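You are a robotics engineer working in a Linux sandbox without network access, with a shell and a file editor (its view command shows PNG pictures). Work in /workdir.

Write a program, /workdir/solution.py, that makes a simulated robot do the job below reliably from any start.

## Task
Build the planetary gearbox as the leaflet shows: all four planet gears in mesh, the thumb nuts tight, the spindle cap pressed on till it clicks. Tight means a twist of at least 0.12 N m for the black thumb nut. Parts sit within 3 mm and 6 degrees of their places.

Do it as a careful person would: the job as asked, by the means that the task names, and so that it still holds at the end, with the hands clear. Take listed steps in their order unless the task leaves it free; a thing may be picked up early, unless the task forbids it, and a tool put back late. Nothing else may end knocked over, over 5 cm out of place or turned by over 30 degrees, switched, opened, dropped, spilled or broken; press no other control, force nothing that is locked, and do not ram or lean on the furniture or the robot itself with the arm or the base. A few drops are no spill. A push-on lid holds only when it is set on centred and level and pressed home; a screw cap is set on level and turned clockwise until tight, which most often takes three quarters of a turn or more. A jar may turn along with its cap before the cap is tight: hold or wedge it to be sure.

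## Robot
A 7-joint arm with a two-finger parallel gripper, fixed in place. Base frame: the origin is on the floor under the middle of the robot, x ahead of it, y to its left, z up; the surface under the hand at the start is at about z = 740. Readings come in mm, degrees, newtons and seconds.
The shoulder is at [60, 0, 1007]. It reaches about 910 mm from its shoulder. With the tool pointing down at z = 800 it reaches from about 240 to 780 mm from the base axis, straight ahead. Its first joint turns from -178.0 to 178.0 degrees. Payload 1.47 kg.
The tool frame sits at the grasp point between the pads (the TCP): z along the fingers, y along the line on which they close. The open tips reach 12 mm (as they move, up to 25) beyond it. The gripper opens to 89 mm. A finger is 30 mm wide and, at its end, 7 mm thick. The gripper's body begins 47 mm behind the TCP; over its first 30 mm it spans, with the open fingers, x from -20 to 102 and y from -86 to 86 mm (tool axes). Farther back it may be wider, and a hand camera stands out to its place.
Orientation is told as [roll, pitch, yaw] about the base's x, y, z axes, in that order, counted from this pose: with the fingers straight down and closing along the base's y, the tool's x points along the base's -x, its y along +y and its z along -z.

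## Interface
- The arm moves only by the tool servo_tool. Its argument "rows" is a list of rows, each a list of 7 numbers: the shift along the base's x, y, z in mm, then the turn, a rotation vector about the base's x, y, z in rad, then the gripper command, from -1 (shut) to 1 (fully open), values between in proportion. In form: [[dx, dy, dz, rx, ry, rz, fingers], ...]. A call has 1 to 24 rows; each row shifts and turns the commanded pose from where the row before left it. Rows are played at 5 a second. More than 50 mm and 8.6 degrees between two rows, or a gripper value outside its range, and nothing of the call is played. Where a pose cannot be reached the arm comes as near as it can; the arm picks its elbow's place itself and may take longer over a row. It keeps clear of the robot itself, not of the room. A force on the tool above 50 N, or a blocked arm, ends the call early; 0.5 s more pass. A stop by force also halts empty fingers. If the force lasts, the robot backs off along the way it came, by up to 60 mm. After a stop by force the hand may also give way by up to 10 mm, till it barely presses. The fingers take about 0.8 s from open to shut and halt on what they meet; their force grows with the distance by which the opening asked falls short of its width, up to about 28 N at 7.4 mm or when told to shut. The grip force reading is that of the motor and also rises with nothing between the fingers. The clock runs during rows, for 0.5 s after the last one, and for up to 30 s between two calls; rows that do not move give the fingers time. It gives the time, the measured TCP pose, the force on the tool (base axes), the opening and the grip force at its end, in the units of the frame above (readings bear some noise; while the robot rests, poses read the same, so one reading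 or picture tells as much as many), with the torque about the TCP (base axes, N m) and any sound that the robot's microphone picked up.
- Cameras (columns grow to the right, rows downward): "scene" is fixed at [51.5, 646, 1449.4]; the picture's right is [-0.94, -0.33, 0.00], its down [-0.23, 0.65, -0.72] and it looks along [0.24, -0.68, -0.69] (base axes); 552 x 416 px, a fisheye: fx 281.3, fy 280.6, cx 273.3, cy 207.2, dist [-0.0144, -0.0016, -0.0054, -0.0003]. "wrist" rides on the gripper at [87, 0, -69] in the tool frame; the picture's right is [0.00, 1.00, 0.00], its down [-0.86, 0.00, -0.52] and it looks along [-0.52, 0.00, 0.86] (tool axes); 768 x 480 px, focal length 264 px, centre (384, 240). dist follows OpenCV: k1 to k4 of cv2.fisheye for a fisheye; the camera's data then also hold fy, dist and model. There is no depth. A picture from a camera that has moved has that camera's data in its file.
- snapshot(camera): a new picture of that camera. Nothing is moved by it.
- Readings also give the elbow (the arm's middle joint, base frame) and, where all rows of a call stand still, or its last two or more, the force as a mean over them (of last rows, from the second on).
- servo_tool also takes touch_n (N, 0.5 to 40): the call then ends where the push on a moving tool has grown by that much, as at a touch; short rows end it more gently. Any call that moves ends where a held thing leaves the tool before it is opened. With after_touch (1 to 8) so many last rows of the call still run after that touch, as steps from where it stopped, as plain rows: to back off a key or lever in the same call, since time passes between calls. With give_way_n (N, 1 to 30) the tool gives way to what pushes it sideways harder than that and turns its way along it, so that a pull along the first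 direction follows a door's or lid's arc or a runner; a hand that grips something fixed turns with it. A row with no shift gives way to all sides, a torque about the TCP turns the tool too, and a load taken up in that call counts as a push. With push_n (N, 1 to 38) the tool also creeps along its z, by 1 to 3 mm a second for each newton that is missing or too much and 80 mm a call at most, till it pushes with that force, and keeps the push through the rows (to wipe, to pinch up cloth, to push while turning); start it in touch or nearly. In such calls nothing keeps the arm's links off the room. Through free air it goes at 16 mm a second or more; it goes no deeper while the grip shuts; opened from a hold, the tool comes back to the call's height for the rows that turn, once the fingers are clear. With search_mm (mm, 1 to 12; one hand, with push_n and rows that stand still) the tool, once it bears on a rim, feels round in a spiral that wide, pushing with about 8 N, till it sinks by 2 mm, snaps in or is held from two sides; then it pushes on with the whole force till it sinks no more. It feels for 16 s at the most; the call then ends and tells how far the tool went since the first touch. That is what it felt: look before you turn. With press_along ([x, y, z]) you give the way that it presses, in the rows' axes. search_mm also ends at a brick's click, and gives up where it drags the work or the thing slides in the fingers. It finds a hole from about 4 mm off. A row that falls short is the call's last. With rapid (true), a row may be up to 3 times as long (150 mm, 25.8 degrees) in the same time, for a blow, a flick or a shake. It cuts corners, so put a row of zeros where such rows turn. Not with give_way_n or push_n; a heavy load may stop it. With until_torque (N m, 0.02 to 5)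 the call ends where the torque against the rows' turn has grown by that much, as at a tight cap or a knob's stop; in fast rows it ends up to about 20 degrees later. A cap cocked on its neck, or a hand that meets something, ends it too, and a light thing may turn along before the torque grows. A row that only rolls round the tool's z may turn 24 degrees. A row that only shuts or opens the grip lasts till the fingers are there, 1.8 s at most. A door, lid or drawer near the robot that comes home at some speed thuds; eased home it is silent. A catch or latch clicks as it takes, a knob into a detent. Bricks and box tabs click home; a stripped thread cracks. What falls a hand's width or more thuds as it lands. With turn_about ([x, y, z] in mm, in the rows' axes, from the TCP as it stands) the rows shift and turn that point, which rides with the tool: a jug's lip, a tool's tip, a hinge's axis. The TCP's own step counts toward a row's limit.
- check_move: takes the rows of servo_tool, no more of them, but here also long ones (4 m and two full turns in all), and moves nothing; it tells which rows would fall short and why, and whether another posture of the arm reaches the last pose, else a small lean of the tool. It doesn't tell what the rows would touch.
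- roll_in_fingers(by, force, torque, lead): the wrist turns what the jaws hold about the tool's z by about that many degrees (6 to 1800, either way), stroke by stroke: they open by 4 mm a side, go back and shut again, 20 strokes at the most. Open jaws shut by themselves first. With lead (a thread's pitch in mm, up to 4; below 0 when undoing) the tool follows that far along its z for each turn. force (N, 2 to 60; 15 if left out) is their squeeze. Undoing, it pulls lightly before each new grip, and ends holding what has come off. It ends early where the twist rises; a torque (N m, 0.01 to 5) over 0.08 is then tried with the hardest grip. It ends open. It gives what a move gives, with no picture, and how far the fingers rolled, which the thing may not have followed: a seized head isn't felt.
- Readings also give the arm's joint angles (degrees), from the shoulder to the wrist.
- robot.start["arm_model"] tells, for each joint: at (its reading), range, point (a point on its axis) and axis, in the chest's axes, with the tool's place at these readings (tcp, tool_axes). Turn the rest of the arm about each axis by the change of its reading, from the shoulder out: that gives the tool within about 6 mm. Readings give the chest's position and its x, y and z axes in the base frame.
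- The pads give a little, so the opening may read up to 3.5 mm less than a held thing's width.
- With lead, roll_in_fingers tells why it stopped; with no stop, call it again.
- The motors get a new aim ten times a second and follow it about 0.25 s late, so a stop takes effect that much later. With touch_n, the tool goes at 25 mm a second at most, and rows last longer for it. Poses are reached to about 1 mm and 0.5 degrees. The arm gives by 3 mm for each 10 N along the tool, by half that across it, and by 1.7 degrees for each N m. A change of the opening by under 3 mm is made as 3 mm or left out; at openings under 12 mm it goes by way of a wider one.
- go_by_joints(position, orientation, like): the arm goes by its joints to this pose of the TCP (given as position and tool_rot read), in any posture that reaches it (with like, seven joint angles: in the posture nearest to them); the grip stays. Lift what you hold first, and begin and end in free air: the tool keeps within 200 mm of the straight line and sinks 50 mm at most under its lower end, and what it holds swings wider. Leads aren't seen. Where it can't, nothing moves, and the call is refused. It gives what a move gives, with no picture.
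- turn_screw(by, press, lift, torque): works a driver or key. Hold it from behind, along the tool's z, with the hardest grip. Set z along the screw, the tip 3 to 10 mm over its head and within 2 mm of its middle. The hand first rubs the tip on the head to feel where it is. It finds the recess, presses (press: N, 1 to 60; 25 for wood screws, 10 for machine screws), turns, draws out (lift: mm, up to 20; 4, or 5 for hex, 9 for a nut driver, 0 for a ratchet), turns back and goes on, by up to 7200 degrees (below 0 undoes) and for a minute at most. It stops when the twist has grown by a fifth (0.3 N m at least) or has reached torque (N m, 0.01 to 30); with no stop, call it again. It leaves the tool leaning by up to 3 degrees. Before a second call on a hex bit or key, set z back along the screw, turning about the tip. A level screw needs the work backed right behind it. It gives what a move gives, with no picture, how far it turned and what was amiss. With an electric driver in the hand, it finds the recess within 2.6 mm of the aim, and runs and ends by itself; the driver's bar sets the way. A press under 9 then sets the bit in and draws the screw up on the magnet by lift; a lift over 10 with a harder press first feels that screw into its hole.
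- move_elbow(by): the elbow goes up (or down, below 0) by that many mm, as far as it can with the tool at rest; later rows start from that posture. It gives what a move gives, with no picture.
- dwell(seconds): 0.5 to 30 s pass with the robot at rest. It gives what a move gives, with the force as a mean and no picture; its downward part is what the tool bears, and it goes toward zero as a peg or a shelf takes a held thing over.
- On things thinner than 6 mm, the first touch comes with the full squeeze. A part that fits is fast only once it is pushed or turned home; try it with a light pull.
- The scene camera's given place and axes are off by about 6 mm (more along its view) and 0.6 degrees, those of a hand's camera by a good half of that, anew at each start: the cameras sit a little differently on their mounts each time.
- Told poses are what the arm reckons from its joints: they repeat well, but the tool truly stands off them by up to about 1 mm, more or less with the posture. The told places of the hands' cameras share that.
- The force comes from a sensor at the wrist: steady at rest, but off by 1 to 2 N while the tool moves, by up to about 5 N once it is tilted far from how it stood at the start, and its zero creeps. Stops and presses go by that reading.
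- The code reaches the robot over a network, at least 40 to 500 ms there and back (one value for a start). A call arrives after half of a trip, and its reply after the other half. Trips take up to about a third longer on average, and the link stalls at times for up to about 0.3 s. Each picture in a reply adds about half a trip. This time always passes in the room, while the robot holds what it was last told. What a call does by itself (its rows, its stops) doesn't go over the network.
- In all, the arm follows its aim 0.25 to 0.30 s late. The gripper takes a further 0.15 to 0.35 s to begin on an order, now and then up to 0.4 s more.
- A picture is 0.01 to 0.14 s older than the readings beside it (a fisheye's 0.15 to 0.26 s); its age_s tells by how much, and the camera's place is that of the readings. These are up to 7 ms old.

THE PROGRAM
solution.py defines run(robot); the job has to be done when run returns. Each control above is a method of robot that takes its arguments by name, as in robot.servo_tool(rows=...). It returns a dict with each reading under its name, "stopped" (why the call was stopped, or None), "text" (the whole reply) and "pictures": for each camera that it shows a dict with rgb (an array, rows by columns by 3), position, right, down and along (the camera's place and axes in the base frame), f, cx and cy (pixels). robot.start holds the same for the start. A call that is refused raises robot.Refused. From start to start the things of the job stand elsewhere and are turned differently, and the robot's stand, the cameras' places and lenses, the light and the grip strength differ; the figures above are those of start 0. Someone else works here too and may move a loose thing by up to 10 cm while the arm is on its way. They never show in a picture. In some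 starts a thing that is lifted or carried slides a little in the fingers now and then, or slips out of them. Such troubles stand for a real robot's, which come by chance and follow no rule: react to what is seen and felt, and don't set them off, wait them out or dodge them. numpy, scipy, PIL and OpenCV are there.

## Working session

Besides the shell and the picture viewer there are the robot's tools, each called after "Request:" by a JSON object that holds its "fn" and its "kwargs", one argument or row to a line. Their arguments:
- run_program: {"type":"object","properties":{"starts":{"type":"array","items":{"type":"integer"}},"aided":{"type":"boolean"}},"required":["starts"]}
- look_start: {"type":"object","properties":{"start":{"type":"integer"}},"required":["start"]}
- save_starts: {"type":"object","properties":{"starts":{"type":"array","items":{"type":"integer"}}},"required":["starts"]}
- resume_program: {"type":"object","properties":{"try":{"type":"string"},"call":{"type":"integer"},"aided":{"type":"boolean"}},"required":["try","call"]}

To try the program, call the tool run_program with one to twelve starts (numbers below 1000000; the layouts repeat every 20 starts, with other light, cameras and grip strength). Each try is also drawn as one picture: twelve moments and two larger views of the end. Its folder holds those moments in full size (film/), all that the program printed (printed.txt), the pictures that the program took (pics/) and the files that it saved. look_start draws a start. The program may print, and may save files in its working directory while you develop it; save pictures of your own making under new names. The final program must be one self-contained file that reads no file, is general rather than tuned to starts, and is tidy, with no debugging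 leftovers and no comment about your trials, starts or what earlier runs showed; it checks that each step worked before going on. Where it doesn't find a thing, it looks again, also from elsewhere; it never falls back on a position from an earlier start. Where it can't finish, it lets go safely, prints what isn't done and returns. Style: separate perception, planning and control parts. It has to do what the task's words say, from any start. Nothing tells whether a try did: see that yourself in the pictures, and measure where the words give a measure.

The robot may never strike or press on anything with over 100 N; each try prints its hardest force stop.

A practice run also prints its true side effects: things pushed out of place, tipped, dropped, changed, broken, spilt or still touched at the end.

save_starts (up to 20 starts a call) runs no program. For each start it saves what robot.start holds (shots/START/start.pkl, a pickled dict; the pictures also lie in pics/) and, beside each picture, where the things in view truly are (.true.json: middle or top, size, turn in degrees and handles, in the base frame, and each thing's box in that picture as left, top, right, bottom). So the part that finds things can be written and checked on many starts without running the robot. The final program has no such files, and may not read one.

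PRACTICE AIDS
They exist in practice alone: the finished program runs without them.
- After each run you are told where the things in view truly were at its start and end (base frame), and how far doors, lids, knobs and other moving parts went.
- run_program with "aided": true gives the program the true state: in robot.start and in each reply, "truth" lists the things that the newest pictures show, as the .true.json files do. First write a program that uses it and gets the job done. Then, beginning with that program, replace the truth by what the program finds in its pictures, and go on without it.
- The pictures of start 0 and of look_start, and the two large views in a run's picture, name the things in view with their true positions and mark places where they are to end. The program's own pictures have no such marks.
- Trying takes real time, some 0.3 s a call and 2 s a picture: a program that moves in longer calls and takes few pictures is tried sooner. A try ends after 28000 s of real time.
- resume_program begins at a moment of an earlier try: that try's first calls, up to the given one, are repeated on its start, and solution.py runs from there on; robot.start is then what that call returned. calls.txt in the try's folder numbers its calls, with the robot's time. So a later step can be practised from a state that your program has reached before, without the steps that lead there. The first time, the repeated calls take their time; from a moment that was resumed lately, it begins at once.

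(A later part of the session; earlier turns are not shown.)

View /workdir/tmp/a.png

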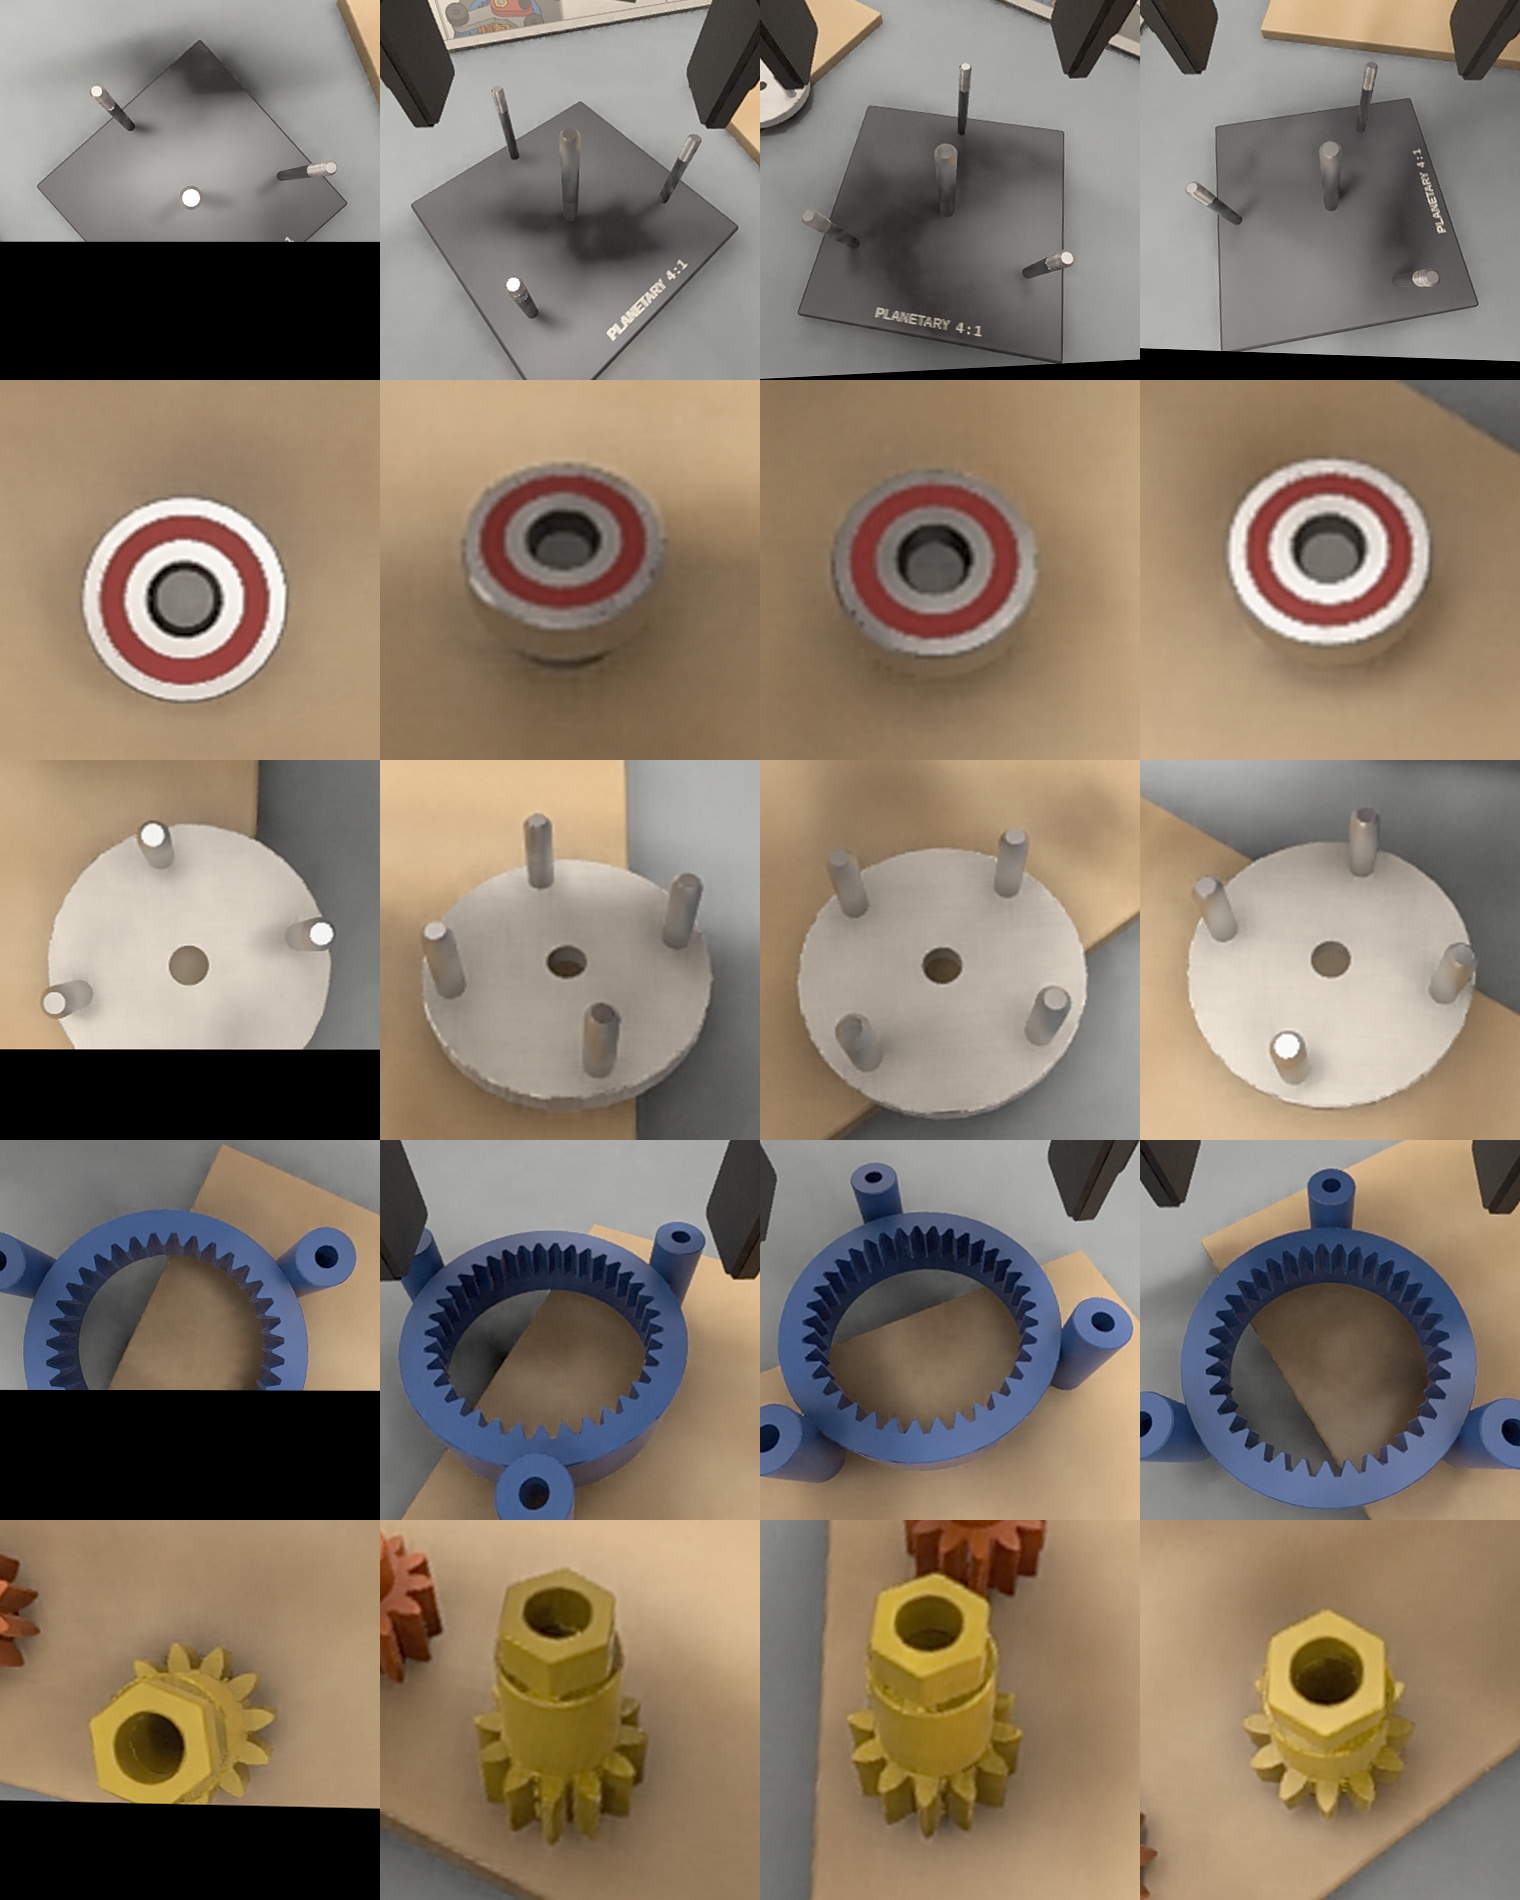

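View /workdir/tmp/b.png

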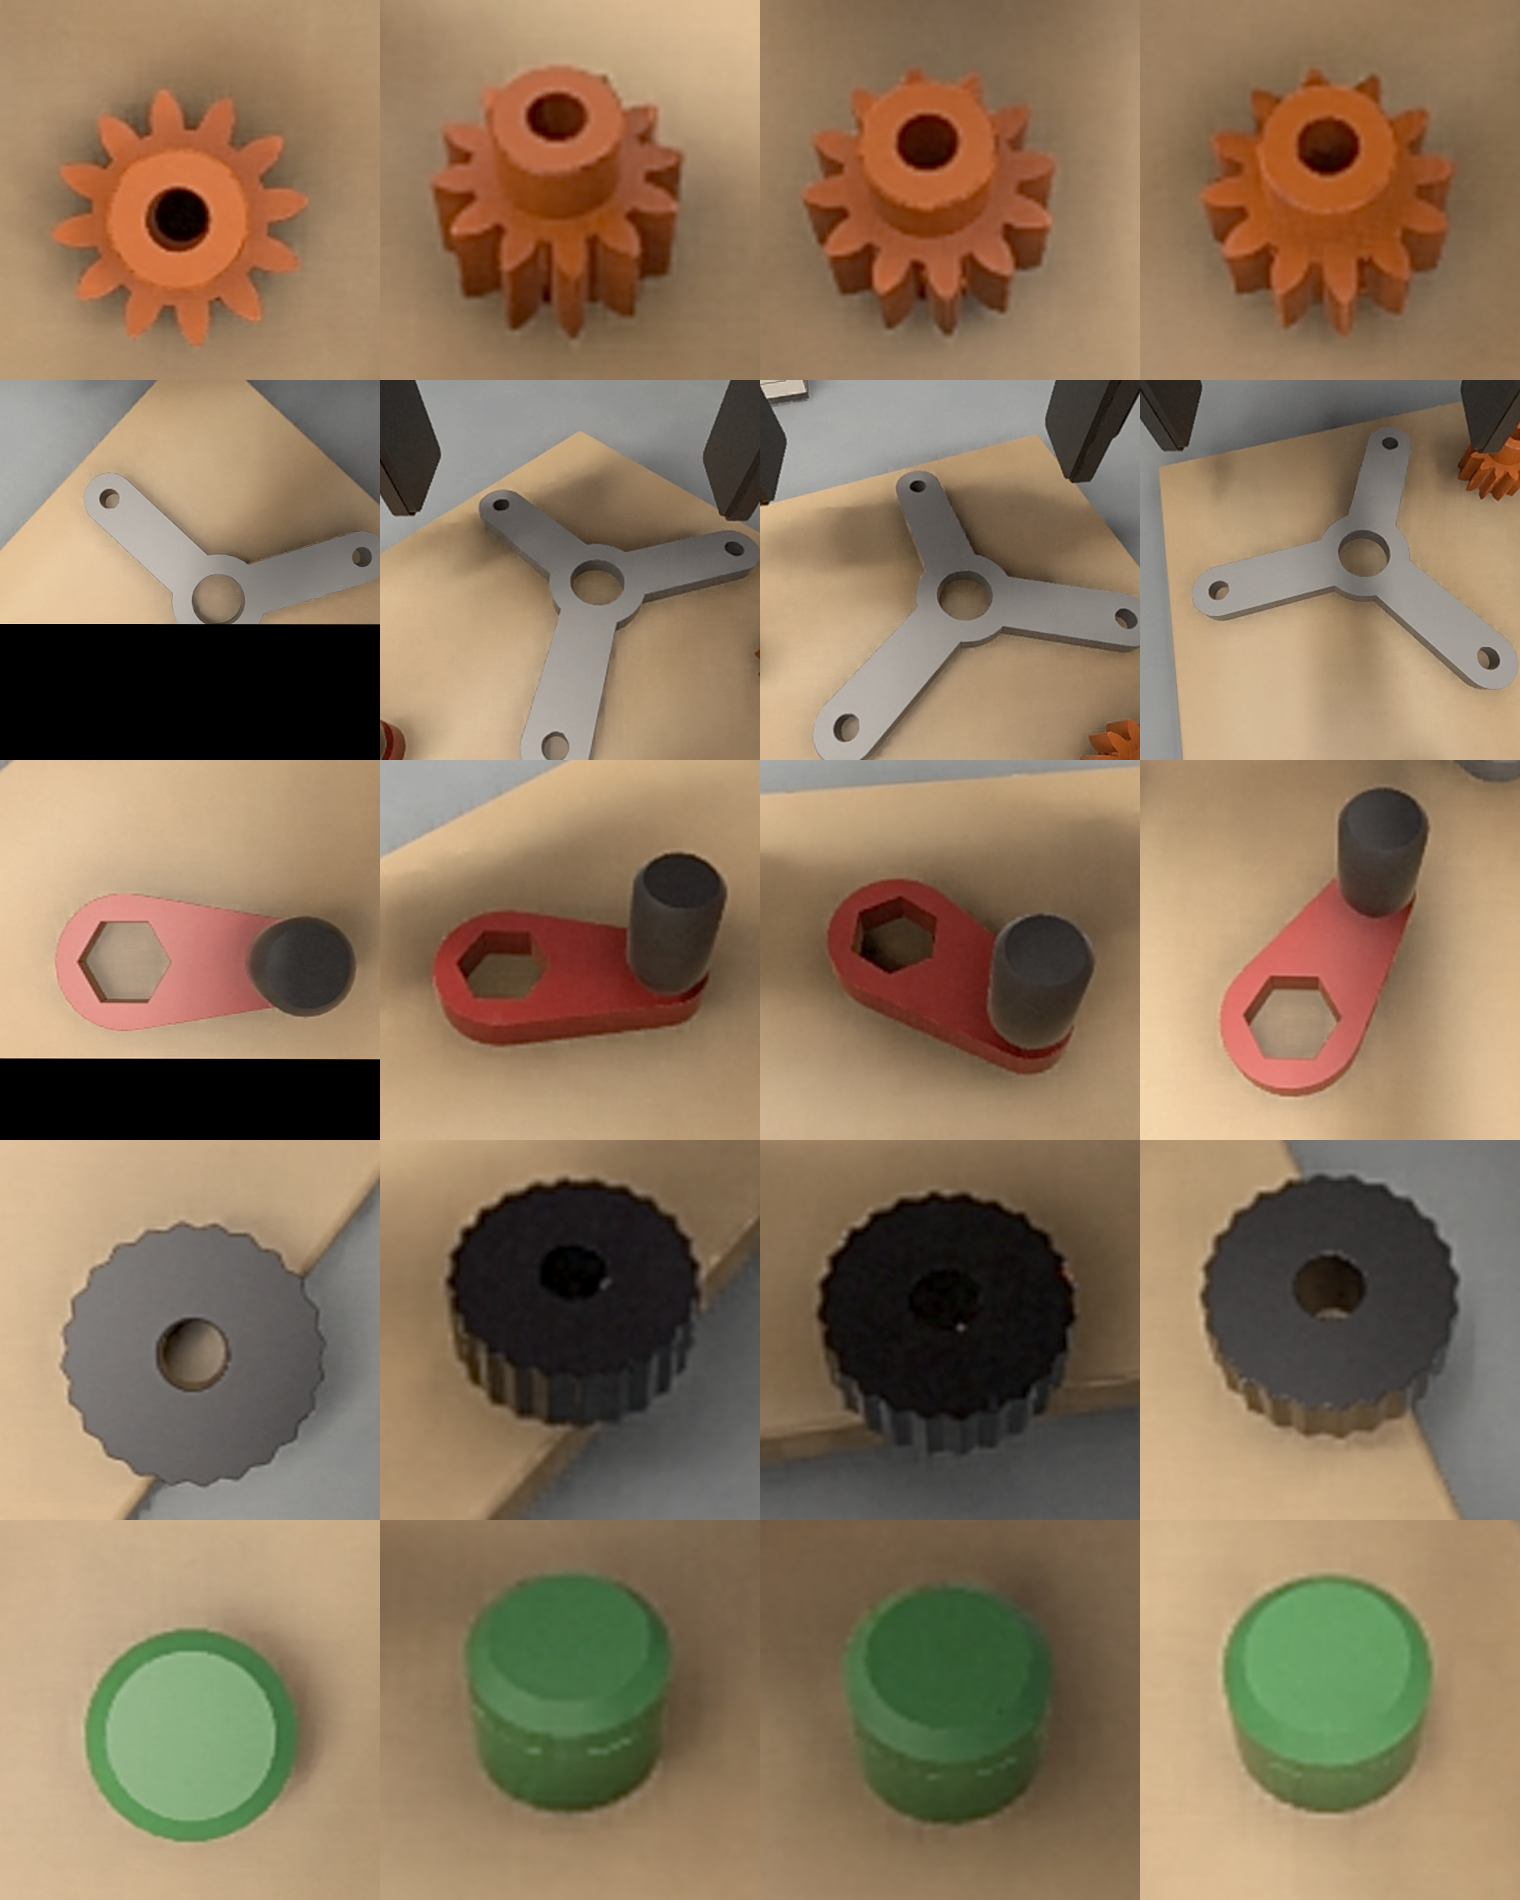

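```bash
cd /workdir; mkdir -p src dev; cat > dev/collect.py <<'EOF'
import numpy as np, pickle, time, cv2
from scipy.spatial.transform import Rotation as Rot
R0=np.diag([-1.,1,-1])
def pose(r):
    return np.array(r['position'],float), Rot.from_euler('xyz',r['tool_rot'],degrees=True).as_matrix()@R0
def Rt(yaw,pitch=0):
    return Rot.from_euler('z',yaw,degrees=True).as_matrix()@Rot.from_euler('y',pitch,degrees=True).as_matrix()@R0
class A:
    def __init__(s,robot):
        s.r=robot; s.last=robot.start; s.g=1; s.log=[]
    def call(s,name,**kw):
        t=time.time(); t0=s.last['time']
        try: r=getattr(s.r,name)(**kw)
        except s.r.Refused as e:
            print(name,'REFUSED',e); return None
        if 'position' in r: s.last=r
        print(f"{name} real {time.time()-t:.1f} sim {s.last['time']-t0:.1f} clock {time.time()%10000:.0f}",*( [r['position'],r['tool_rot'],r['joint angles'],r['stopped']] if 'position' in r else []))
        return r
    def go(s,p,R,g=None,step=(48,8.4),**kw):
        if g is not None: s.g=g
        p0,Ra=pose(s.last)
        d=np.array(p)-p0; w=Rot.from_matrix(R@Ra.T).as_rotvec()
        n=int(max(1,np.ceil(np.linalg.norm(d)/step[0]),np.ceil(np.degrees(np.linalg.norm(w))/step[1])))
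        rows=[list(d/n)+list(w/n)+[s.g]]*n+[[0]*6+[s.g]]*1
        while rows:
            s.call('servo_tool',rows=rows[:24],**kw); rows=rows[24:]
    def jump(s,p,R):
        az=np.degrees(np.arctan2(p[1],p[0]-60)); e=Rot.from_matrix(R@R0).as_euler('xyz',degrees=True)
        q7=(az-e[2]-180+180)%360-180
        return s.call('go_by_joints',position=[float(x) for x in p],orientation=[float(x) for x in e],like=[float(az),10,0,110,0,60,float(q7)])
    def snap(s,tag):
        r=s.call('snapshot',camera='wrist'); pic=dict(r['pictures']['wrist']); pic['rgb']=cv2.imencode('.png',pic['rgb'])[1]
        s.log.append(dict(tag=tag,pic=pic,pose=pose(s.last),width=s.last['grip_width'],truth=r.get('truth')))
        return r
def run(robot):
    a=A(robot)
    th={}
    def note(r):
        for t in r['truth']: th[(t['name'],tuple(t['centre']))]=t
    note(robot.start)
    p,R=pose(a.last)
    a.go([p[0],p[1],1090],R)
    print(a.call('dwell',seconds=2)['text'])
    print(a.call('check_move',rows=[[300,0,-250,0,0,0,1],[0,0,0,0,0,3,1]]))
    azs=[-55,0,55]
    if p[1]>0: azs=azs[::-1]
    for az in azs:
        u=np.array([np.cos(np.radians(az)),np.sin(np.radians(az)),0])
        r=a.jump(np.array([60,0,1090])+u*500,Rt(az+180))
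        note(a.snap('sweep'))
    print(r['text'])
    b=[t for t in th.values() if t['name']=='gearbox base'][0]; c=np.array(b['centre'])
    az=np.degrees(np.arctan2(c[1],c[0]-60))
    a.jump(c*[1,1,0]+[0,0,950],Rt(az+180))
    for i,(dy,pitch) in enumerate([(180,0),(270,0),(90,0)]):
        R=Rt(az+dy,pitch); p=c-R[:,0]*20; p[2]=860
        if i==0: a.go(p,R)
        elif i==1: a.go(p,R,step=(100,24),rapid=True)
        else: a.jump(p,R)
        note(a.snap('base'))
    for t in list(th.values()):
        if t['tilt']>10:
            c=np.array(t['centre']); az=np.degrees(np.arctan2(c[1],c[0]-60))
            for dy in (100,170) if len(a.log)%4<2 else (170,100):
                R=Rt(az+dy); p=c-R[:,0]*25; p[2]=835
                rr=np.hypot(p[0]-60,p[1])
                if rr>700: p[:2]=np.array([60,0])+(p[:2]-[60,0])*700/rr
                a.go(p,R,step=(100,24),rapid=True); a.snap(t)
    pickle.dump(a.log,open('log.pkl','wb'))
EOF
cp dev/collect.py solution.py
```

```text
(no output)
```

Request:
{"fn": "run_program", "kwargs": {
  "starts": [7,10,15,8],
  "aided": true
}}

```text
start 7: the program ran to its end; ended at 50 s after 32 calls; force stops 0; side effects: none; picture: runs/004_start7/film.png
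truly, at the start (base frame, mm): gearbox base middle [406.0, -99.0, 778.0], turned 84.0 degrees; thrust bearing middle [342.0, 50.0, 759.0], turned -86.0 degrees; planet carrier middle [483.0, 24.0, 760.0], turned 76.0 degrees; ring gear middle [519.0, 262.0, 766.0], turned -162.0 degrees; sun gear middle [320.0, 104.0, 770.0], turned -67.0 degrees; planet gear middle [347.0, 280.0, 757.0], turned 82.0 degrees; planet gear middle [313.0, 159.0, 760.0], turned -116.0 degrees; planet gear middle [298.0, -224.0, 752.0], turned 96.0 degrees; planet gear middle [355.0, -276.0, 760.0], turned 151.0 degrees; top bracket middle [489.0, -381.0, 753.0], turned -90.0 degrees; gearbox crank middle [485.0, -257.0, 765.0], turned 121.0 degrees; black thumb nut middle [414.0, -209.0, 756.0], turned -127.0 degrees; black thumb nut middle [323.0, -420.0, 751.0], turned -41.0 degrees; black thumb nut middle [362.0, -365.0, 756.0], turned 85.0 degrees; spindle cap middle [391.0, -422.0, 756.0], turned -27.0 degrees; gearbox leaflet middle [710.0, -83.0, 873.0], turned -87.0 degrees
truly, at the end (base frame, mm): gearbox base middle [406.0, -99.0, 778.0], turned 84.0 degrees; planet carrier middle [483.0, 24.0, 760.0], turned 76.0 degrees; ring gear middle [519.0, 262.0, 766.0], turned -162.0 degrees; sun gear middle [320.0, 104.0, 770.0], turned -67.0 degrees; planet gear middle [347.0, 280.0, 757.0], turned 82.0 degrees; planet gear middle [313.0, 159.0, 760.0], turned -116.0 degrees; planet gear middle [298.0, -224.0, 752.0], turned 96.0 degrees; planet gear middle [355.0, -276.0, 760.0], turned 151.0 degrees; top bracket middle [489.0, -381.0, 753.0], turned -90.0 degrees; gearbox crank middle [485.0, -257.0, 765.0], turned 121.0 degrees; black thumb nut middle [414.0, -209.0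, 756.0], turned -127.0 degrees; black thumb nut middle [323.0, -420.0, 751.0], turned -41.0 degrees; black thumb nut middle [362.0, -365.0, 756.0], turned 85.0 degrees; spindle cap middle [391.0, -422.0, 756.0], turned -27.0 degrees; cover board middle [440.0, -327.0, 744.0], turned -90.0 degrees
4] None
snapshot real 2.2 sim 0.0 clock 600
go_by_joints real 6.5 sim 2.8 clock 606 [345.6, 410.7, 1089.8] [0.0, -0.2, -124.8] [51.7, 4.7, 3.6, 91.1, -0.3, 84.3, 0.2] None
snapshot real 4.2 sim 0.0 clock 610
time: 14.4
position: [345.6, 410.7, 1089.8]
tool_rot: [0.0, -0.2, -124.8]
ft_force: [-0.3, -0.1, -0.2]
torque: [0.01, -0.03, -0.01]
grip_width: 88.7
grip_force: 0.1
joint angles: [51.7, 4.7, 3.6, 91.1, -0.3, 84.3, 0.2]
elbow: [105.2, 62.1, 1295.2]
chest position: [-0.2, 0.1, 1007.0]
chest axes: [[1.0, 0.0002, 0.0], [-0.0002, 1.0, 0.0], [0.0, 0.0, 1.0]]
go_by_joints real 7.6 sim 4.0 clock 618 [406.4, -98.3, 950.0] [0.1, -0.2, 164.1] [-15.4, -20.0, -0.4, 139.8, -0.2, 60.3, 0.3] None
servo_tool real 2.9 sim 1.5 clock 621 [386.9, -93.8, 859.9] [0.1, 0.0, 164.0] [-15.3, -15.4, -0.7, 152.1, -0.4, 43.2, 0.2] None
snapshot real 4.2 sim 0.0 clock 625
servo_tool real 6.1 sim 3.4 clock 631 [399.3, -118.7, 860.1] [-0.2, 0.1, -106.0] [-5.1, -11.7, -14.3, 148.2, -4.0, 43.3, -90.2] None
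snapshot real 2.1 sim 0.0 clock 633
go_by_joints real 10.2 sim 5.3 clock 643 [411.4, -79.6, 860.1] [-0.1, 0.0, 73.9] [-20.5, -11.5, 7.8, 148.4, 2.3, 43.0, 91.6] None
snapshot real 4.2 sim 0.0 clock 648
servo_tool real 4.7 sim 2.9 clock 652 [458.1, 27.3, 834.7] [0.1, -0.1, 173.4] [-6.2, -0.7, 10.2, 142.0, 0.0, 38.9, 10.5] None
snapshot real 2.0 sim 0.0 clock 654
servo_tool real 5.8 sim 2.4 clock 660 [477.6, 48.3, 835.4] [-0.1, 0.0, 103.3] [-3.7, 2.7, 10.3, 137.8, -0.8, 39.4, 83.9] None
snapshot real 4.3 sim 0.0 clock 664
servo_tool real 5.3 sim 2.3 clock 670 [325.9, 295.1, 835.0] [0.2, 0.0, 144.3] [17.3, -1.1, 30.8, 142.3, 0.8, 38.9, 83.1] None
snapshot real 3.3 sim 0.0 clock 673
servo_tool real 3.8 sim 2.4 clock 677 [327.1, 264.5, 835.1] [-0.2, 0.1, -145.8] [18.9, -5.4, 26.0, 146.7, 4.1, 38.1, 7.5] None
snapshot real 2.2 sim 0.0 clock 679
servo_tool real 6.0 sim 3.0 clock 685 [282.7, -203.5, 834.4] [0.2, -0.1, 126.7] [-33.9, -19.6, -9.1, 160.8, -5.2, 38.9, 14.9] None
snapshot real 2.3 sim 0.0 clock 687
servo_tool real 3.4 sim 2.4 clock 691 [312.2, -203.3, 835.8] [-0.2, -0.1, 56.6] [-42.3, -15.1, 3.5, 156.9, 1.7, 38.0, 83.2] None
snapshot real 2.0 sim 0.0 clock 693
servo_tool real 5.1 sim 2.5 clock 698 [341.3, -404.0, 834.1] [0.2, 0.3, 42.4] [-49.8, 14.8, -5.5, 121.9, 1.6, 43.5, 81.4] None
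snapshot real 1.9 sim 0.0 clock 700
servo_tool real 3.9 sim 2.5 clock 704 [313.8, -396.4, 836.0] [0.0, 0.0, 111.9] [-57.5, 11.1, 0.2, 126.8, 0.0, 42.1, 10.8] None
snapshot real 2.0 sim 0.0 clock 706

start 10: the program ran to its end; ended at 33 s after 28 calls; force stops 0; side effects: none; picture: runs/004_start10/film.png
truly, at the start (base frame, mm): gearbox base middle [549.0, 305.0, 778.0], turned -38.0 degrees; planet carrier middle [448.0, 448.0, 760.0], turned -65.0 degrees; ring gear middle [293.0, 629.0, 768.0], turned 102.0 degrees; sun gear middle [331.0, 306.0, 761.0], turned 80.0 degrees; planet gear middle [193.0, 504.0, 760.0], turned -4.0 degrees; planet gear middle [213.0, 557.0, 760.0], turned 58.0 degrees; planet gear middle [612.0, 134.0, 760.0], turned -175.0 degrees; planet gear middle [558.0, 62.0, 752.0], turned -52.0 degrees; top bracket middle [759.0, 130.0, 753.0], turned -45.0 degrees; gearbox crank middle [652.0, 200.0, 765.0], turned -111.0 degrees; black thumb nut middle [580.0, 189.0, 756.0], turned -147.0 degrees; black thumb nut middle [709.0, -33.0, 749.0], turned -156.0 degrees; black thumb nut middle [648.0, 57.0, 756.0], turned -45.0 degrees; spindle cap middle [719.0, 35.0, 756.0], turned -49.0 degrees; cover board middle [686.0, 134.0, 744.0], turned -45.0 degrees
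truly, at the end (base frame, mm): gearbox base middle [549.0, 305.0, 778.0], turned -38.0 degrees; planet carrier middle [448.0, 448.0, 760.0], turned -65.0 degrees; ring gear middle [293.0, 629.0, 768.0], turned 102.0 degrees; sun gear middle [331.0, 306.0, 761.0], turned 80.0 degrees; planet gear middle [193.0, 504.0, 760.0], turned -4.0 degrees; planet gear middle [213.0, 557.0, 760.0], turned 58.0 degrees; planet gear middle [612.0, 134.0, 760.0], turned -175.0 degrees; planet gear middle [558.0, 62.0, 752.0], turned -52.0 degrees; top bracket middle [759.0, 130.0, 753.0], turned -45.0 degrees; gearbox crank middle [652.0, 200.0, 765.0], turned -111.0 degrees; black thumb nut middle [580.0, 189.0, 756.0], turned -147.0 degrees; black thumb nut middle [709.0, -33.0, 749.0], turned -156.0 degrees; black thumb nut middle [648.0, 57.0, 756.0], turned -45.0 degrees; spindle cap middle [719.0, 35.0, 756.0], turned -49.0 degrees; cover board middle [686.0, 134.0, 744.0], turned -45.0 degrees; gearbox leaflet middle [755.0, 441.0, 873.0], turned -42.0 degrees
0, 'tilt': 0, 'foot_top_z': [740.0, 749.0]}], 'pictures': {}}
go_by_joints real 7.1 sim 3.6 clock 582 [347.2, -409.1, 1089.9] [0.2, 0.1, 125.1] [-62.8, 4.4, 8.3, 91.6, -0.8, 84.0, 0.5] None
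snapshot real 3.7 sim 0.0 clock 586
go_by_joints real 7.4 sim 2.9 clock 593 [559.8, -1.1, 1090.0] [0.2, -0.2, 180.0] [-10.4, 4.7, 11.0, 91.2, -1.1, 84.3, 0.7] None
snapshot real 2.4 sim 0.0 clock 596
go_by_joints real 4.0 sim 2.1 clock 600 [346.0, 409.0, 1090.4] [0.0, -0.1, -125.1] [48.7, 4.5, 6.7, 91.4, -0.5, 84.3, 0.5] None
snapshot real 2.2 sim 0.0 clock 602
time: 12.3
position: [346.0, 409.0, 1090.4]
tool_rot: [0.0, -0.1, -125.1]
ft_force: [0.2, 0.0, 0.1]
torque: [-0.01, 0.02, 0.01]
grip_width: 88.7
grip_force: 0.0
joint angles: [48.7, 4.5, 6.7, 91.4, -0.5, 84.3, 0.5]
elbow: [104.8, 59.9, 1295.2]
chest position: [0.0, -0.1, 1007.0]
chest axes: [[1.0, 0.0002, 0.0], [-0.0002, 1.0, 0.0], [0.0, 0.0, 1.0]]
go_by_joints real 4.4 sim 1.3 clock 606 [548.9, 304.0, 949.9] [-0.3, 0.1, -148.1] [34.3, 21.1, -3.0, 92.3, 1.5, 66.6, -1.0] None
servo_tool real 4.2 sim 1.9 clock 610 [532.4, 296.1, 860.6] [0.1, 0.1, -148.0] [34.3, 23.1, -2.5, 104.7, 1.1, 52.1, -0.6] None
snapshot real 1.8 sim 0.0 clock 612
servo_tool real 2.9 sim 1.7 clock 615 [560.0, 287.7, 859.6] [0.2, -0.2, -58.0] [19.3, 27.1, 12.5, 99.6, -7.2, 53.8, -87.3] None
snapshot real 1.8 sim 0.0 clock 617
go_by_joints real 10.0 sim 4.4 clock 627 [538.8, 322.5, 859.8] [0.0, -0.1, 121.7] [35.0, 26.7, -1.2, 99.3, 0.9, 54.0, 91.6] None
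snapshot real 2.8 sim 0.0 clock 630
servo_tool real 4.2 sim 1.9 clock 634 [428.5, 432.3, 835.4] [-0.1, -0.1, -140.4] [33.5, 28.5, 18.4, 102.7, -11.1, 50.8, 17.2] None
snapshot real 1.7 sim 0.0 clock 636
servo_tool real 3.3 sim 1.4 clock 639 [426.7, 460.7, 835.4] [0.3, 0.3, 148.7] [47.0, 31.1, 5.5, 96.8, -4.0, 52.5, 85.4] None
snapshot real 1.9 sim 0.0 clock 641
servo_tool real 5.4 sim 2.5 clock 646 [550.8, 86.0, 834.7] [-0.2, -0.1, 107.4] [20.9, 15.8, -11.4, 120.8, 4.6, 43.7, 79.2] None
snapshot real 3.3 sim 0.0 clock 649
servo_tool real 4.4 sim 2.3 clock 654 [532.9, 61.9, 834.3] [0.0, 0.0, 176.8] [11.0, 12.2, -3.6, 125.5, 1.2, 42.3, 9.8] None
snapshot real 1.8 sim 0.0 clock 656
servo_tool real 2.8 sim 1.3 clock 658 [683.5, -28.0, 834.2] [0.2, -0.2, 167.1] [2.8, 38.0, -6.9, 85.8, 4.9, 56.7, 7.5] None
snapshot real 2.4 sim 0.0 clock 661
servo_tool real 3.7 sim 1.5 clock 665 [707.7, -6.8, 835.9] [-0.1, 0.1, 97.2] [12.6, 44.0, -19.0, 77.4, 14.9, 60.9, 74.2] None
snapshot real 3.4 sim 0.0 clock 668

start 15: the program ran to its end; ended at 39 s after 36 calls; force stops 0; side effects: none; picture: runs/004_start15/film.png
truly, at the start (base frame, mm): gearbox base middle [369.0, 257.0, 778.0], turned -2.0 degrees; thrust bearing middle [235.0, 336.0, 759.0], turned -44.0 degrees; planet carrier middle [279.0, 446.0, 761.0], turned 166.0 degrees; ring gear middle [123.0, 547.0, 768.0], turned 53.0 degrees; sun gear middle [71.0, 378.0, 752.0], turned -24.0 degrees; planet gear middle [176.0, 333.0, 756.0], turned 136.0 degrees; planet gear middle [232.0, 508.0, 760.0], turned -112.0 degrees; planet gear middle [434.0, 74.0, 756.0], turned 62.0 degrees; planet gear middle [568.0, -61.0, 756.0], turned -132.0 degrees; top bracket middle [653.0, 94.0, 753.0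], turned -45.0 degrees; gearbox crank middle [585.0, 201.0, 765.0], turned 141.0 degrees; black thumb nut middle [650.0, -18.0, 751.0], turned 40.0 degrees; black thumb nut middle [535.0, 113.0, 756.0], turned -45.0 degrees; black thumb nut middle [542.0, 42.0, 756.0], turned -27.0 degrees; spindle cap middle [585.0, -23.0, 756.0], turned -45.0 degrees; gearbox leaflet middle [623.0, 408.0, 873.0], turned -44.0 degrees
truly, at the end (base frame, mm): gearbox base middle [369.0, 257.0, 778.0], turned -2.0 degrees; thrust bearing middle [235.0, 336.0, 759.0], turned -44.0 degrees; planet carrier middle [279.0, 446.0, 761.0], turned 166.0 degrees; ring gear middle [123.0, 547.0, 768.0], turned 53.0 degrees; sun gear middle [71.0, 378.0, 752.0], turned -24.0 degrees; planet gear middle [176.0, 333.0, 756.0], turned 136.0 degrees; planet gear middle [232.0, 508.0, 760.0], turned -112.0 degrees; planet gear middle [434.0, 74.0, 756.0], turned 62.0 degrees; planet gear middle [568.0, -61.0, 756.0], turned -132.0 degrees; top bracket middle [653.0, 94.0, 753.0], turned -45.0 degrees; gearbox crank middle [585.0, 201.0, 765.0], turned 141.0 degrees; black thumb nut middle [650.0, -18.0, 751.0], turned 40.0 degrees; black thumb nut middle [535.0, 113.0, 756.0], turned -45.0 degrees; black thumb nut middle [542.0, 42.0, 756.0], turned -27.0 degrees; spindle cap middle [585.0, -23.0, 756.0], turned -45.0 degrees; cover board middle [580.0, 99.0, 744.0], turned -45.0 degrees

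torque: [-0.01, 0.0, 0.0]
grip_width: 88.8
grip_force: 0.1
joint angles: [-43.2, 4.1, -12.6, 92.0, 1.1, 83.8, -0.8]
elbow: [105.1, -58.0, 1295.9]
chest position: [-0.1, -0.2, 1006.8]
chest axes: [[1.0, -0.0002, 0.0], [0.0002, 1.0, 0.0], [0.0, 0.0, 1.0]]
go_by_joints real 6.5 sim 3.3 clock 599 [369.5, 256.0, 949.8] [0.0, 0.1, -140.3] [37.8, -11.9, 1.6, 132.6, 0.4, 59.2, -0.4] None
servo_tool real 5.8 sim 1.9 clock 605 [353.3, 245.3, 859.6] [0.0, 0.1, -140.4] [37.5, -7.1, 2.4, 144.2, 0.4, 42.8, -0.1] None
snapshot real 2.1 sim 0.0 clock 607
servo_tool real 3.3 sim 1.7 clock 611 [381.6, 241.7, 860.5] [0.0, -0.1, -50.0] [39.7, -3.5, -2.7, 140.1, -0.3, 43.4, -92.8] None
snapshot real 1.8 sim 0.0 clock 612
go_by_joints real 8.9 sim 4.5 clock 621 [356.6, 272.3, 859.9] [-0.1, 0.0, 129.8] [34.0, -3.5, 8.6, 140.1, 0.8, 43.3, 92.2] None
snapshot real 3.3 sim 0.0 clock 624
servo_tool real 4.5 sim 2.3 clock 629 [65.5, 353.7, 835.4] [0.3, 0.2, -101.7] [65.6, -9.9, 24.2, 151.2, 6.0, 37.9, 6.5] None
snapshot real 2.0 sim 0.0 clock 631
servo_tool real 2.9 sim 1.5 clock 634 [46.7, 374.3, 835.2] [-0.2, -0.1, -171.7] [58.4, -6.3, 33.9, 147.1, 5.9, 38.1, 79.3] None
snapshot real 1.7 sim 0.0 clock 636
servo_tool real 2.7 sim 1.5 clock 638 [151.6, 336.3, 834.3] [-0.2, -0.1, 171.0] [53.8, -10.6, 21.6, 152.2, 6.6, 37.7, 78.8] None
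snapshot real 3.4 sim 0.0 clock 642
servo_tool real 3.1 sim 1.5 clock 645 [163.9, 310.9, 835.4] [0.2, -0.1, -119.2] [60.2, -14.3, 12.0, 155.8, 4.5, 38.3, 7.4] None
snapshot real 1.7 sim 0.0 clock 647
servo_tool real 3.5 sim 1.7 clock 650 [408.1, 73.0, 834.9] [-0.1, 0.0, -178.9] [24.2, -8.8, -12.7, 150.7, -3.0, 37.9, 12.9] None
snapshot real 1.6 sim 0.0 clock 652
servo_tool real 3.0 sim 1.6 clock 655 [425.7, 98.2, 835.1] [0.0, 0.1, 111.1] [20.0, -4.4, -4.9, 146.2, -0.8, 38.3, 84.6] None
snapshot real 1.8 sim 0.0 clock 656
servo_tool real 3.3 sim 1.3 clock 660 [566.4, -37.0, 834.4] [0.4, 0.0, 93.3] [12.1, 18.1, -17.0, 117.9, 7.3, 45.3, 77.4] None
snapshot real 4.0 sim 0.0 clock 664
servo_tool real 2.8 sim 1.5 clock 667 [544.0, -53.2, 835.6] [-0.2, 0.2, 163.0] [1.9, 13.7, -8.4, 123.4, 3.1, 42.9, 8.5] None
snapshot real 2.2 sim 0.0 clock 669
servo_tool real 2.5 sim 1.1 clock 671 [625.6, -11.4, 834.3] [0.0, -0.4, 168.2] [3.7, 27.1, -5.6, 103.3, 3.5, 50.1, 8.4] None
snapshot real 2.1 sim 0.0 clock 673
servo_tool real 2.5 sim 1.5 clock 676 [647.1, 5.7, 835.6] [0.0, 0.2, 98.3] [15.2, 31.6, -17.3, 97.5, 11.1, 52.5, 75.2] None
snapshot real 1.7 sim 0.0 clock 678

start 8: the program ran to its end; ended at 30 s after 24 calls; force stops 0; side effects: none; picture: runs/004_start8/film.png
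truly, at the start (base frame, mm): gearbox base middle [441.0, -41.0, 778.0], turned 85.0 degrees; thrust bearing middle [328.0, 111.0, 759.0], turned -94.0 degrees; planet carrier middle [464.0, 171.0, 761.0], turned 76.0 degrees; ring gear middle [444.0, 319.0, 768.0], turned -21.0 degrees; sun gear middle [335.0, 176.0, 770.0], turned -94.0 degrees; planet gear middle [343.0, 300.0, 760.0], turned -94.0 degrees; planet gear middle [338.0, 239.0, 760.0], turned -94.0 degrees; planet gear middle [386.0, -155.0, 757.0], turned 167.0 degrees; planet gear middle [336.0, -176.0, 760.0], turned -86.0 degrees; top bracket middle [478.0, -345.0, 753.0], turned -90.0 degrees; gearbox crank middle [513.0, -230.0, 765.0], turned 46.0 degrees; black thumb nut middle [436.0, -166.0, 756.0], turned -128.0 degrees; black thumb nut middle [307.0, -223.0, 752.0], turned 90.0 degrees; black thumb nut middle [388.0, -342.0, 756.0], turned 163.0 degrees; spindle cap middle [348.0, -380.0, 756.0], turned -90.0 degrees; cover board middle [430.0, -290.0, 744.0], turned -90.0 degrees
truly, at the end (base frame, mm): gearbox base middle [441.0, -41.0, 778.0], turned 85.0 degrees; thrust bearing middle [328.0, 111.0, 759.0], turned -94.0 degrees; planet carrier middle [464.0, 171.0, 761.0], turned 76.0 degrees; ring gear middle [444.0, 319.0, 768.0], turned -21.0 degrees; sun gear middle [335.0, 176.0, 770.0], turned -94.0 degrees; planet gear middle [343.0, 300.0, 760.0], turned -94.0 degrees; planet gear middle [338.0, 239.0, 760.0], turned -94.0 degrees; planet gear middle [386.0, -155.0, 757.0], turned 167.0 degrees; planet gear middle [336.0, -176.0, 760.0], turned -86.0 degrees; top bracket middle [478.0, -345.0, 753.0], turned -90.0 degrees; gearbox crank middle [513.0, -230.0, 765.0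], turned 46.0 degrees; black thumb nut middle [436.0, -166.0, 756.0], turned -128.0 degrees; black thumb nut middle [307.0, -223.0, 752.0], turned 90.0 degrees; cover board middle [430.0, -290.0, 744.0], turned -90.0 degrees; gearbox leaflet middle [705.0, -107.0, 873.0], turned -94.0 degrees; gear board middle [415.0, 199.0, 750.0], turned -94.0 degrees
14.0], 'yaw': 163.0, 'tilt': 0, 'foot_top_z': [749.0, 763.0]}, {'name': 'spindle cap', 'centre': [348.0, -380.0, 756.0], 'size': [18.0, 18.0, 15.0], 'yaw': -90.0, 'tilt': 0, 'foot_top_z': [749.0, 764.0]}, {'name': 'gearbox leaflet', 'centre': [705.0, -107.0, 873.0], 'size': [420.0, 193.0, 265.0], 'yaw': -94.0, 'tilt': 0, 'foot_top_z': [740.0, 1005.0]}], 'pictures': {}}
go_by_joints real 8.8 sim 3.9 clock 585 [346.6, -409.5, 1089.8] [0.2, -0.1, 125.0] [-52.6, 4.6, -2.5, 91.3, 0.0, 84.2, -0.1] None
snapshot real 3.9 sim 0.0 clock 589
go_by_joints real 4.7 sim 2.1 clock 593 [559.6, 1.5, 1090.5] [-0.1, 0.0, -179.9] [-3.6, 4.4, 3.9, 91.5, -0.2, 84.1, 0.2] None
snapshot real 2.4 sim 0.0 clock 596
go_by_joints real 6.1 sim 2.9 clock 602 [348.1, 409.1, 1090.2] [0.1, 0.3, -125.1] [42.2, 4.4, 13.4, 91.7, -1.1, 83.7, 0.7] None
snapshot real 2.6 sim 0.0 clock 604
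time: 12.8
position: [348.1, 409.1, 1090.2]
tool_rot: [0.1, 0.3, -125.1]
ft_force: [-0.3, 0.0, 0.1]
torque: [-0.01, -0.06, -0.01]
grip_width: 88.8
grip_force: 0.2
joint angles: [42.2, 4.4, 13.4, 91.7, -1.1, 83.7, 0.7]
elbow: [106.0, 58.2, 1294.8]
chest position: [-0.0, 0.1, 1006.8]
chest axes: [[1.0, 0.0, 0.0], [0.0, 1.0, 0.0], [0.0, 0.0, 1.0]]
go_by_joints real 5.7 sim 2.0 clock 610 [441.0, -42.5, 949.9] [0.0, 0.2, 173.8] [-6.1, -15.5, -0.3, 136.0, -0.1, 59.3, -0.1] None
servo_tool real 4.2 sim 2.0 clock 614 [421.7, -37.9, 860.4] [-0.1, -0.2, 173.8] [-5.8, -10.6, -0.2, 147.5, 0.1, 43.2, 0.1] None
snapshot real 2.2 sim 0.0 clock 617
servo_tool real 3.0 sim 1.8 clock 620 [438.7, -60.2, 859.4] [0.3, 0.2, -95.9] [0.8, -7.1, -10.0, 144.1, -1.5, 42.6, -92.1] None
snapshot real 3.5 sim 0.0 clock 623
go_by_joints real 9.1 sim 4.7 clock 632 [443.5, -20.7, 859.5] [-0.1, -0.1, 83.8] [-8.6, -6.8, 5.4, 143.8, 1.1, 42.8, 92.2] None
snapshot real 1.8 sim 0.0 clock 634
servo_tool real 3.2 sim 1.6 clock 637 [364.7, -140.9, 834.7] [-0.1, 0.1, 144.6] [-12.5, -12.7, -12.8, 154.6, -4.5, 37.9, 13.8] None
snapshot real 3.4 sim 0.0 clock 641
servo_tool real 3.3 sim 1.7 clock 644 [393.3, -130.8, 835.8] [0.1, 0.2, 74.7] [-18.4, -8.2, -3.0, 150.1, -1.0, 38.1, 84.7] None
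snapshot real 1.9 sim 0.0 clock 646
servo_tool real 2.9 sim 1.4 clock 649 [319.9, -201.5, 834.7] [0.1, -0.4, 57.8] [-27.7, -13.9, -10.8, 155.7, -3.5, 38.1, 86.8] None
snapshot real 1.7 sim 0.0 clock 650
servo_tool real 3.5 sim 1.7 clock 654 [292.1, -203.3, 834.9] [0.0, 0.1, 128.0] [-20.6, -19.4, -22.2, 159.5, -11.5, 39.0, 19.2] None
snapshot real 2.0 sim 0.0 clock 656
```

```bash
cd /workdir; ls runs; cat runs/*start7/printed.txt | cut -c1-420; for f in runs/00[4-7]*/printed.txt; do grep -o 'clock [0-9]*' $f | sed -n '1p;$p' | tr '\n' ' '; echo; done
```

```text
002_start15
003_start5
004_start10
004_start15
004_start7
004_start8
servo_tool real 2.3 sim 1.2 clock 572 [472.6, -114.0, 1089.9] [-0.1, -0.1, -0.1] [-48.3, -11.4, 29.1, 107.3, 5.6, 82.6, 159.8] None
dwell real 4.9 sim 2.9 clock 577 [472.6, -113.9, 1089.6] [0.0, -0.1, -0.1] [-48.3, -11.4, 29.2, 107.3, 5.6, 82.6, 159.8] None
time: 4.1
position: [472.6, -113.9, 1089.6]
tool_rot: [0.0, -0.1, -0.1]
ft_force: [-0.2, -0.2, 0.0]
mean force: [-0.28, -0.2, -0.04]
torque: [0.02, -0.03, -0.01]
grip_width: 88.7
grip_force: 0.0
joint angles: [-48.3, -11.4, 29.2, 107.3, 5.6, 82.6, 159.8]
elbow: [69.9, 27.0, 1302.9]
chest position: [-0.1, 0.0, 1007.0]
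chest axes: [[1.0, 0.0, 0.0], [0.0, 1.0, 0.0], [0.0, 0.0, 1.0]]
check_move real 1.6 sim 0.0 clock 579
{'stopped': None, 'text': 'every row is in reach', 'every row is in reach': '', 'truth': [{'name': 'gearbox base', 'centre': [406.0, -99.0, 778.0], 'size': [132.0, 132.0, 76.0], 'yaw': 84.0, 'tilt': 0, 'foot_top_z': [740.0, 816.0]}, {'name': 'thrust bearing', 'centre': [342.0, 50.0, 759.0], 'size': [22.0, 22.0, 7.0], 'yaw': -86.0, 'tilt': 0, 'foot_top_z': [756.0, 763.0]}, {'name': 'planet carrier', 'centre': [483.0, 
go_by_joints real 8.1 sim 4.7 clock 587 [346.1, -409.8, 1090.4] [-0.1, 0.1, 125.1] [-58.6, 4.4, 3.7, 91.5, -0.2, 84.0, 0.0] None
snapshot real 5.2 sim 0.0 clock 592
go_by_joints real 5.4 sim 2.8 clock 597 [560.1, 0.6, 1090.1] [0.0, -0.2, -180.0] [-5.2, 4.7, 5.5, 91.2, -0.5, 84.3, 0.4] None
snapshot real 2.2 sim 0.0 clock 600
go_by_joints real 6.5 sim 2.8 clock 606 [345.6, 410.7, 1089.8] [0.0, -0.2, -124.8] [51.7, 4.7, 3.6, 91.1, -0.3, 84.3, 0.2] None
snapshot real 4.2 sim 0.0 clock 610
time: 14.4
position: [345.6, 410.7, 1089.8]
tool_rot: [0.0, -0.2, -124.8]
ft_force: [-0.3, -0.1, -0.2]
torque: [0.01, -0.03, -0.01]
grip_width: 88.7
grip_force: 0.1
joint angles: [51.7, 4.7, 3.6, 91.1, -0.3, 84.3, 0.2]
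elbow: [105.2, 62.1, 1295.2]
chest position: [-0.2, 0.1, 1007.0]
chest axes: [[1.0, 0.0002, 0.0], [-0.0002, 1.0, 0.0], [0.0, 0.0, 1.0]]
go_by_joints real 7.6 sim 4.0 clock 618 [406.4, -98.3, 950.0] [0.1, -0.2, 164.1] [-15.4, -20.0, -0.4, 139.8, -0.2, 60.3, 0.3] None
servo_tool real 2.9 sim 1.5 clock 621 [386.9, -93.8, 859.9] [0.1, 0.0, 164.0] [-15.3, -15.4, -0.7, 152.1, -0.4, 43.2, 0.2] None
snapshot real 4.2 sim 0.0 clock 625
servo_tool real 6.1 sim 3.4 clock 631 [399.3, -118.7, 860.1] [-0.2, 0.1, -106.0] [-5.1, -11.7, -14.3, 148.2, -4.0, 43.3, -90.2] None
snapshot real 2.1 sim 0.0 clock 633
go_by_joints real 10.2 sim 5.3 clock 643 [411.4, -79.6, 860.1] [-0.1, 0.0, 73.9] [-20.5, -11.5, 7.8, 148.4, 2.3, 43.0, 91.6] None
snapshot real 4.2 sim 0.0 clock 648
servo_tool real 4.7 sim 2.9 clock 652 [458.1, 27.3, 834.7] [0.1, -0.1, 173.4] [-6.2, -0.7, 10.2, 142.0, 0.0, 38.9, 10.5] None
snapshot real 2.0 sim 0.0 clock 654
servo_tool real 5.8 sim 2.4 clock 660 [477.6, 48.3, 835.4] [-0.1, 0.0, 103.3] [-3.7, 2.7, 10.3, 137.8, -0.8, 39.4, 83.9] None
snapshot real 4.3 sim 0.0 clock 664
servo_tool real 5.3 sim 2.3 clock 670 [325.9, 295.1, 835.0] [0.2, 0.0, 144.3] [17.3, -1.1, 30.8, 142.3, 0.8, 38.9, 83.1] None
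snapshot real 3.3 sim 0.0 clock 673
servo_tool real 3.8 sim 2.4 clock 677 [327.1, 264.5, 835.1] [-0.2, 0.1, -145.8] [18.9, -5.4, 26.0, 146.7, 4.1, 38.1, 7.5] None
snapshot real 2.2 sim 0.0 clock 679
servo_tool real 6.0 sim 3.0 clock 685 [282.7, -203.5, 834.4] [0.2, -0.1, 126.7] [-33.9, -19.6, -9.1, 160.8, -5.2, 38.9, 14.9] None
snapshot real 2.3 sim 0.0 clock 687
servo_tool real 3.4 sim 2.4 clock 691 [312.2, -203.3, 835.8] [-0.2, -0.1, 56.6] [-42.3, -15.1, 3.5, 156.9, 1.7, 38.0, 83.2] None
snapshot real 2.0 sim 0.0 clock 693
servo_tool real 5.1 sim 2.5 clock 698 [341.3, -404.0, 834.1] [0.2, 0.3, 42.4] [-49.8, 14.8, -5.5, 121.9, 1.6, 43.5, 81.4] None
snapshot real 1.9 sim 0.0 clock 700
servo_tool real 3.9 sim 2.5 clock 704 [313.8, -396.4, 836.0] [0.0, 0.0, 111.9] [-57.5, 11.1, 0.2, 126.8, 0.0, 42.1, 10.8] None
snapshot real 2.0 sim 0.0 clock 706
clock 571 clock 668 
clock 561 clock 678 
clock 572 clock 706 
clock 570 clock 656 
```

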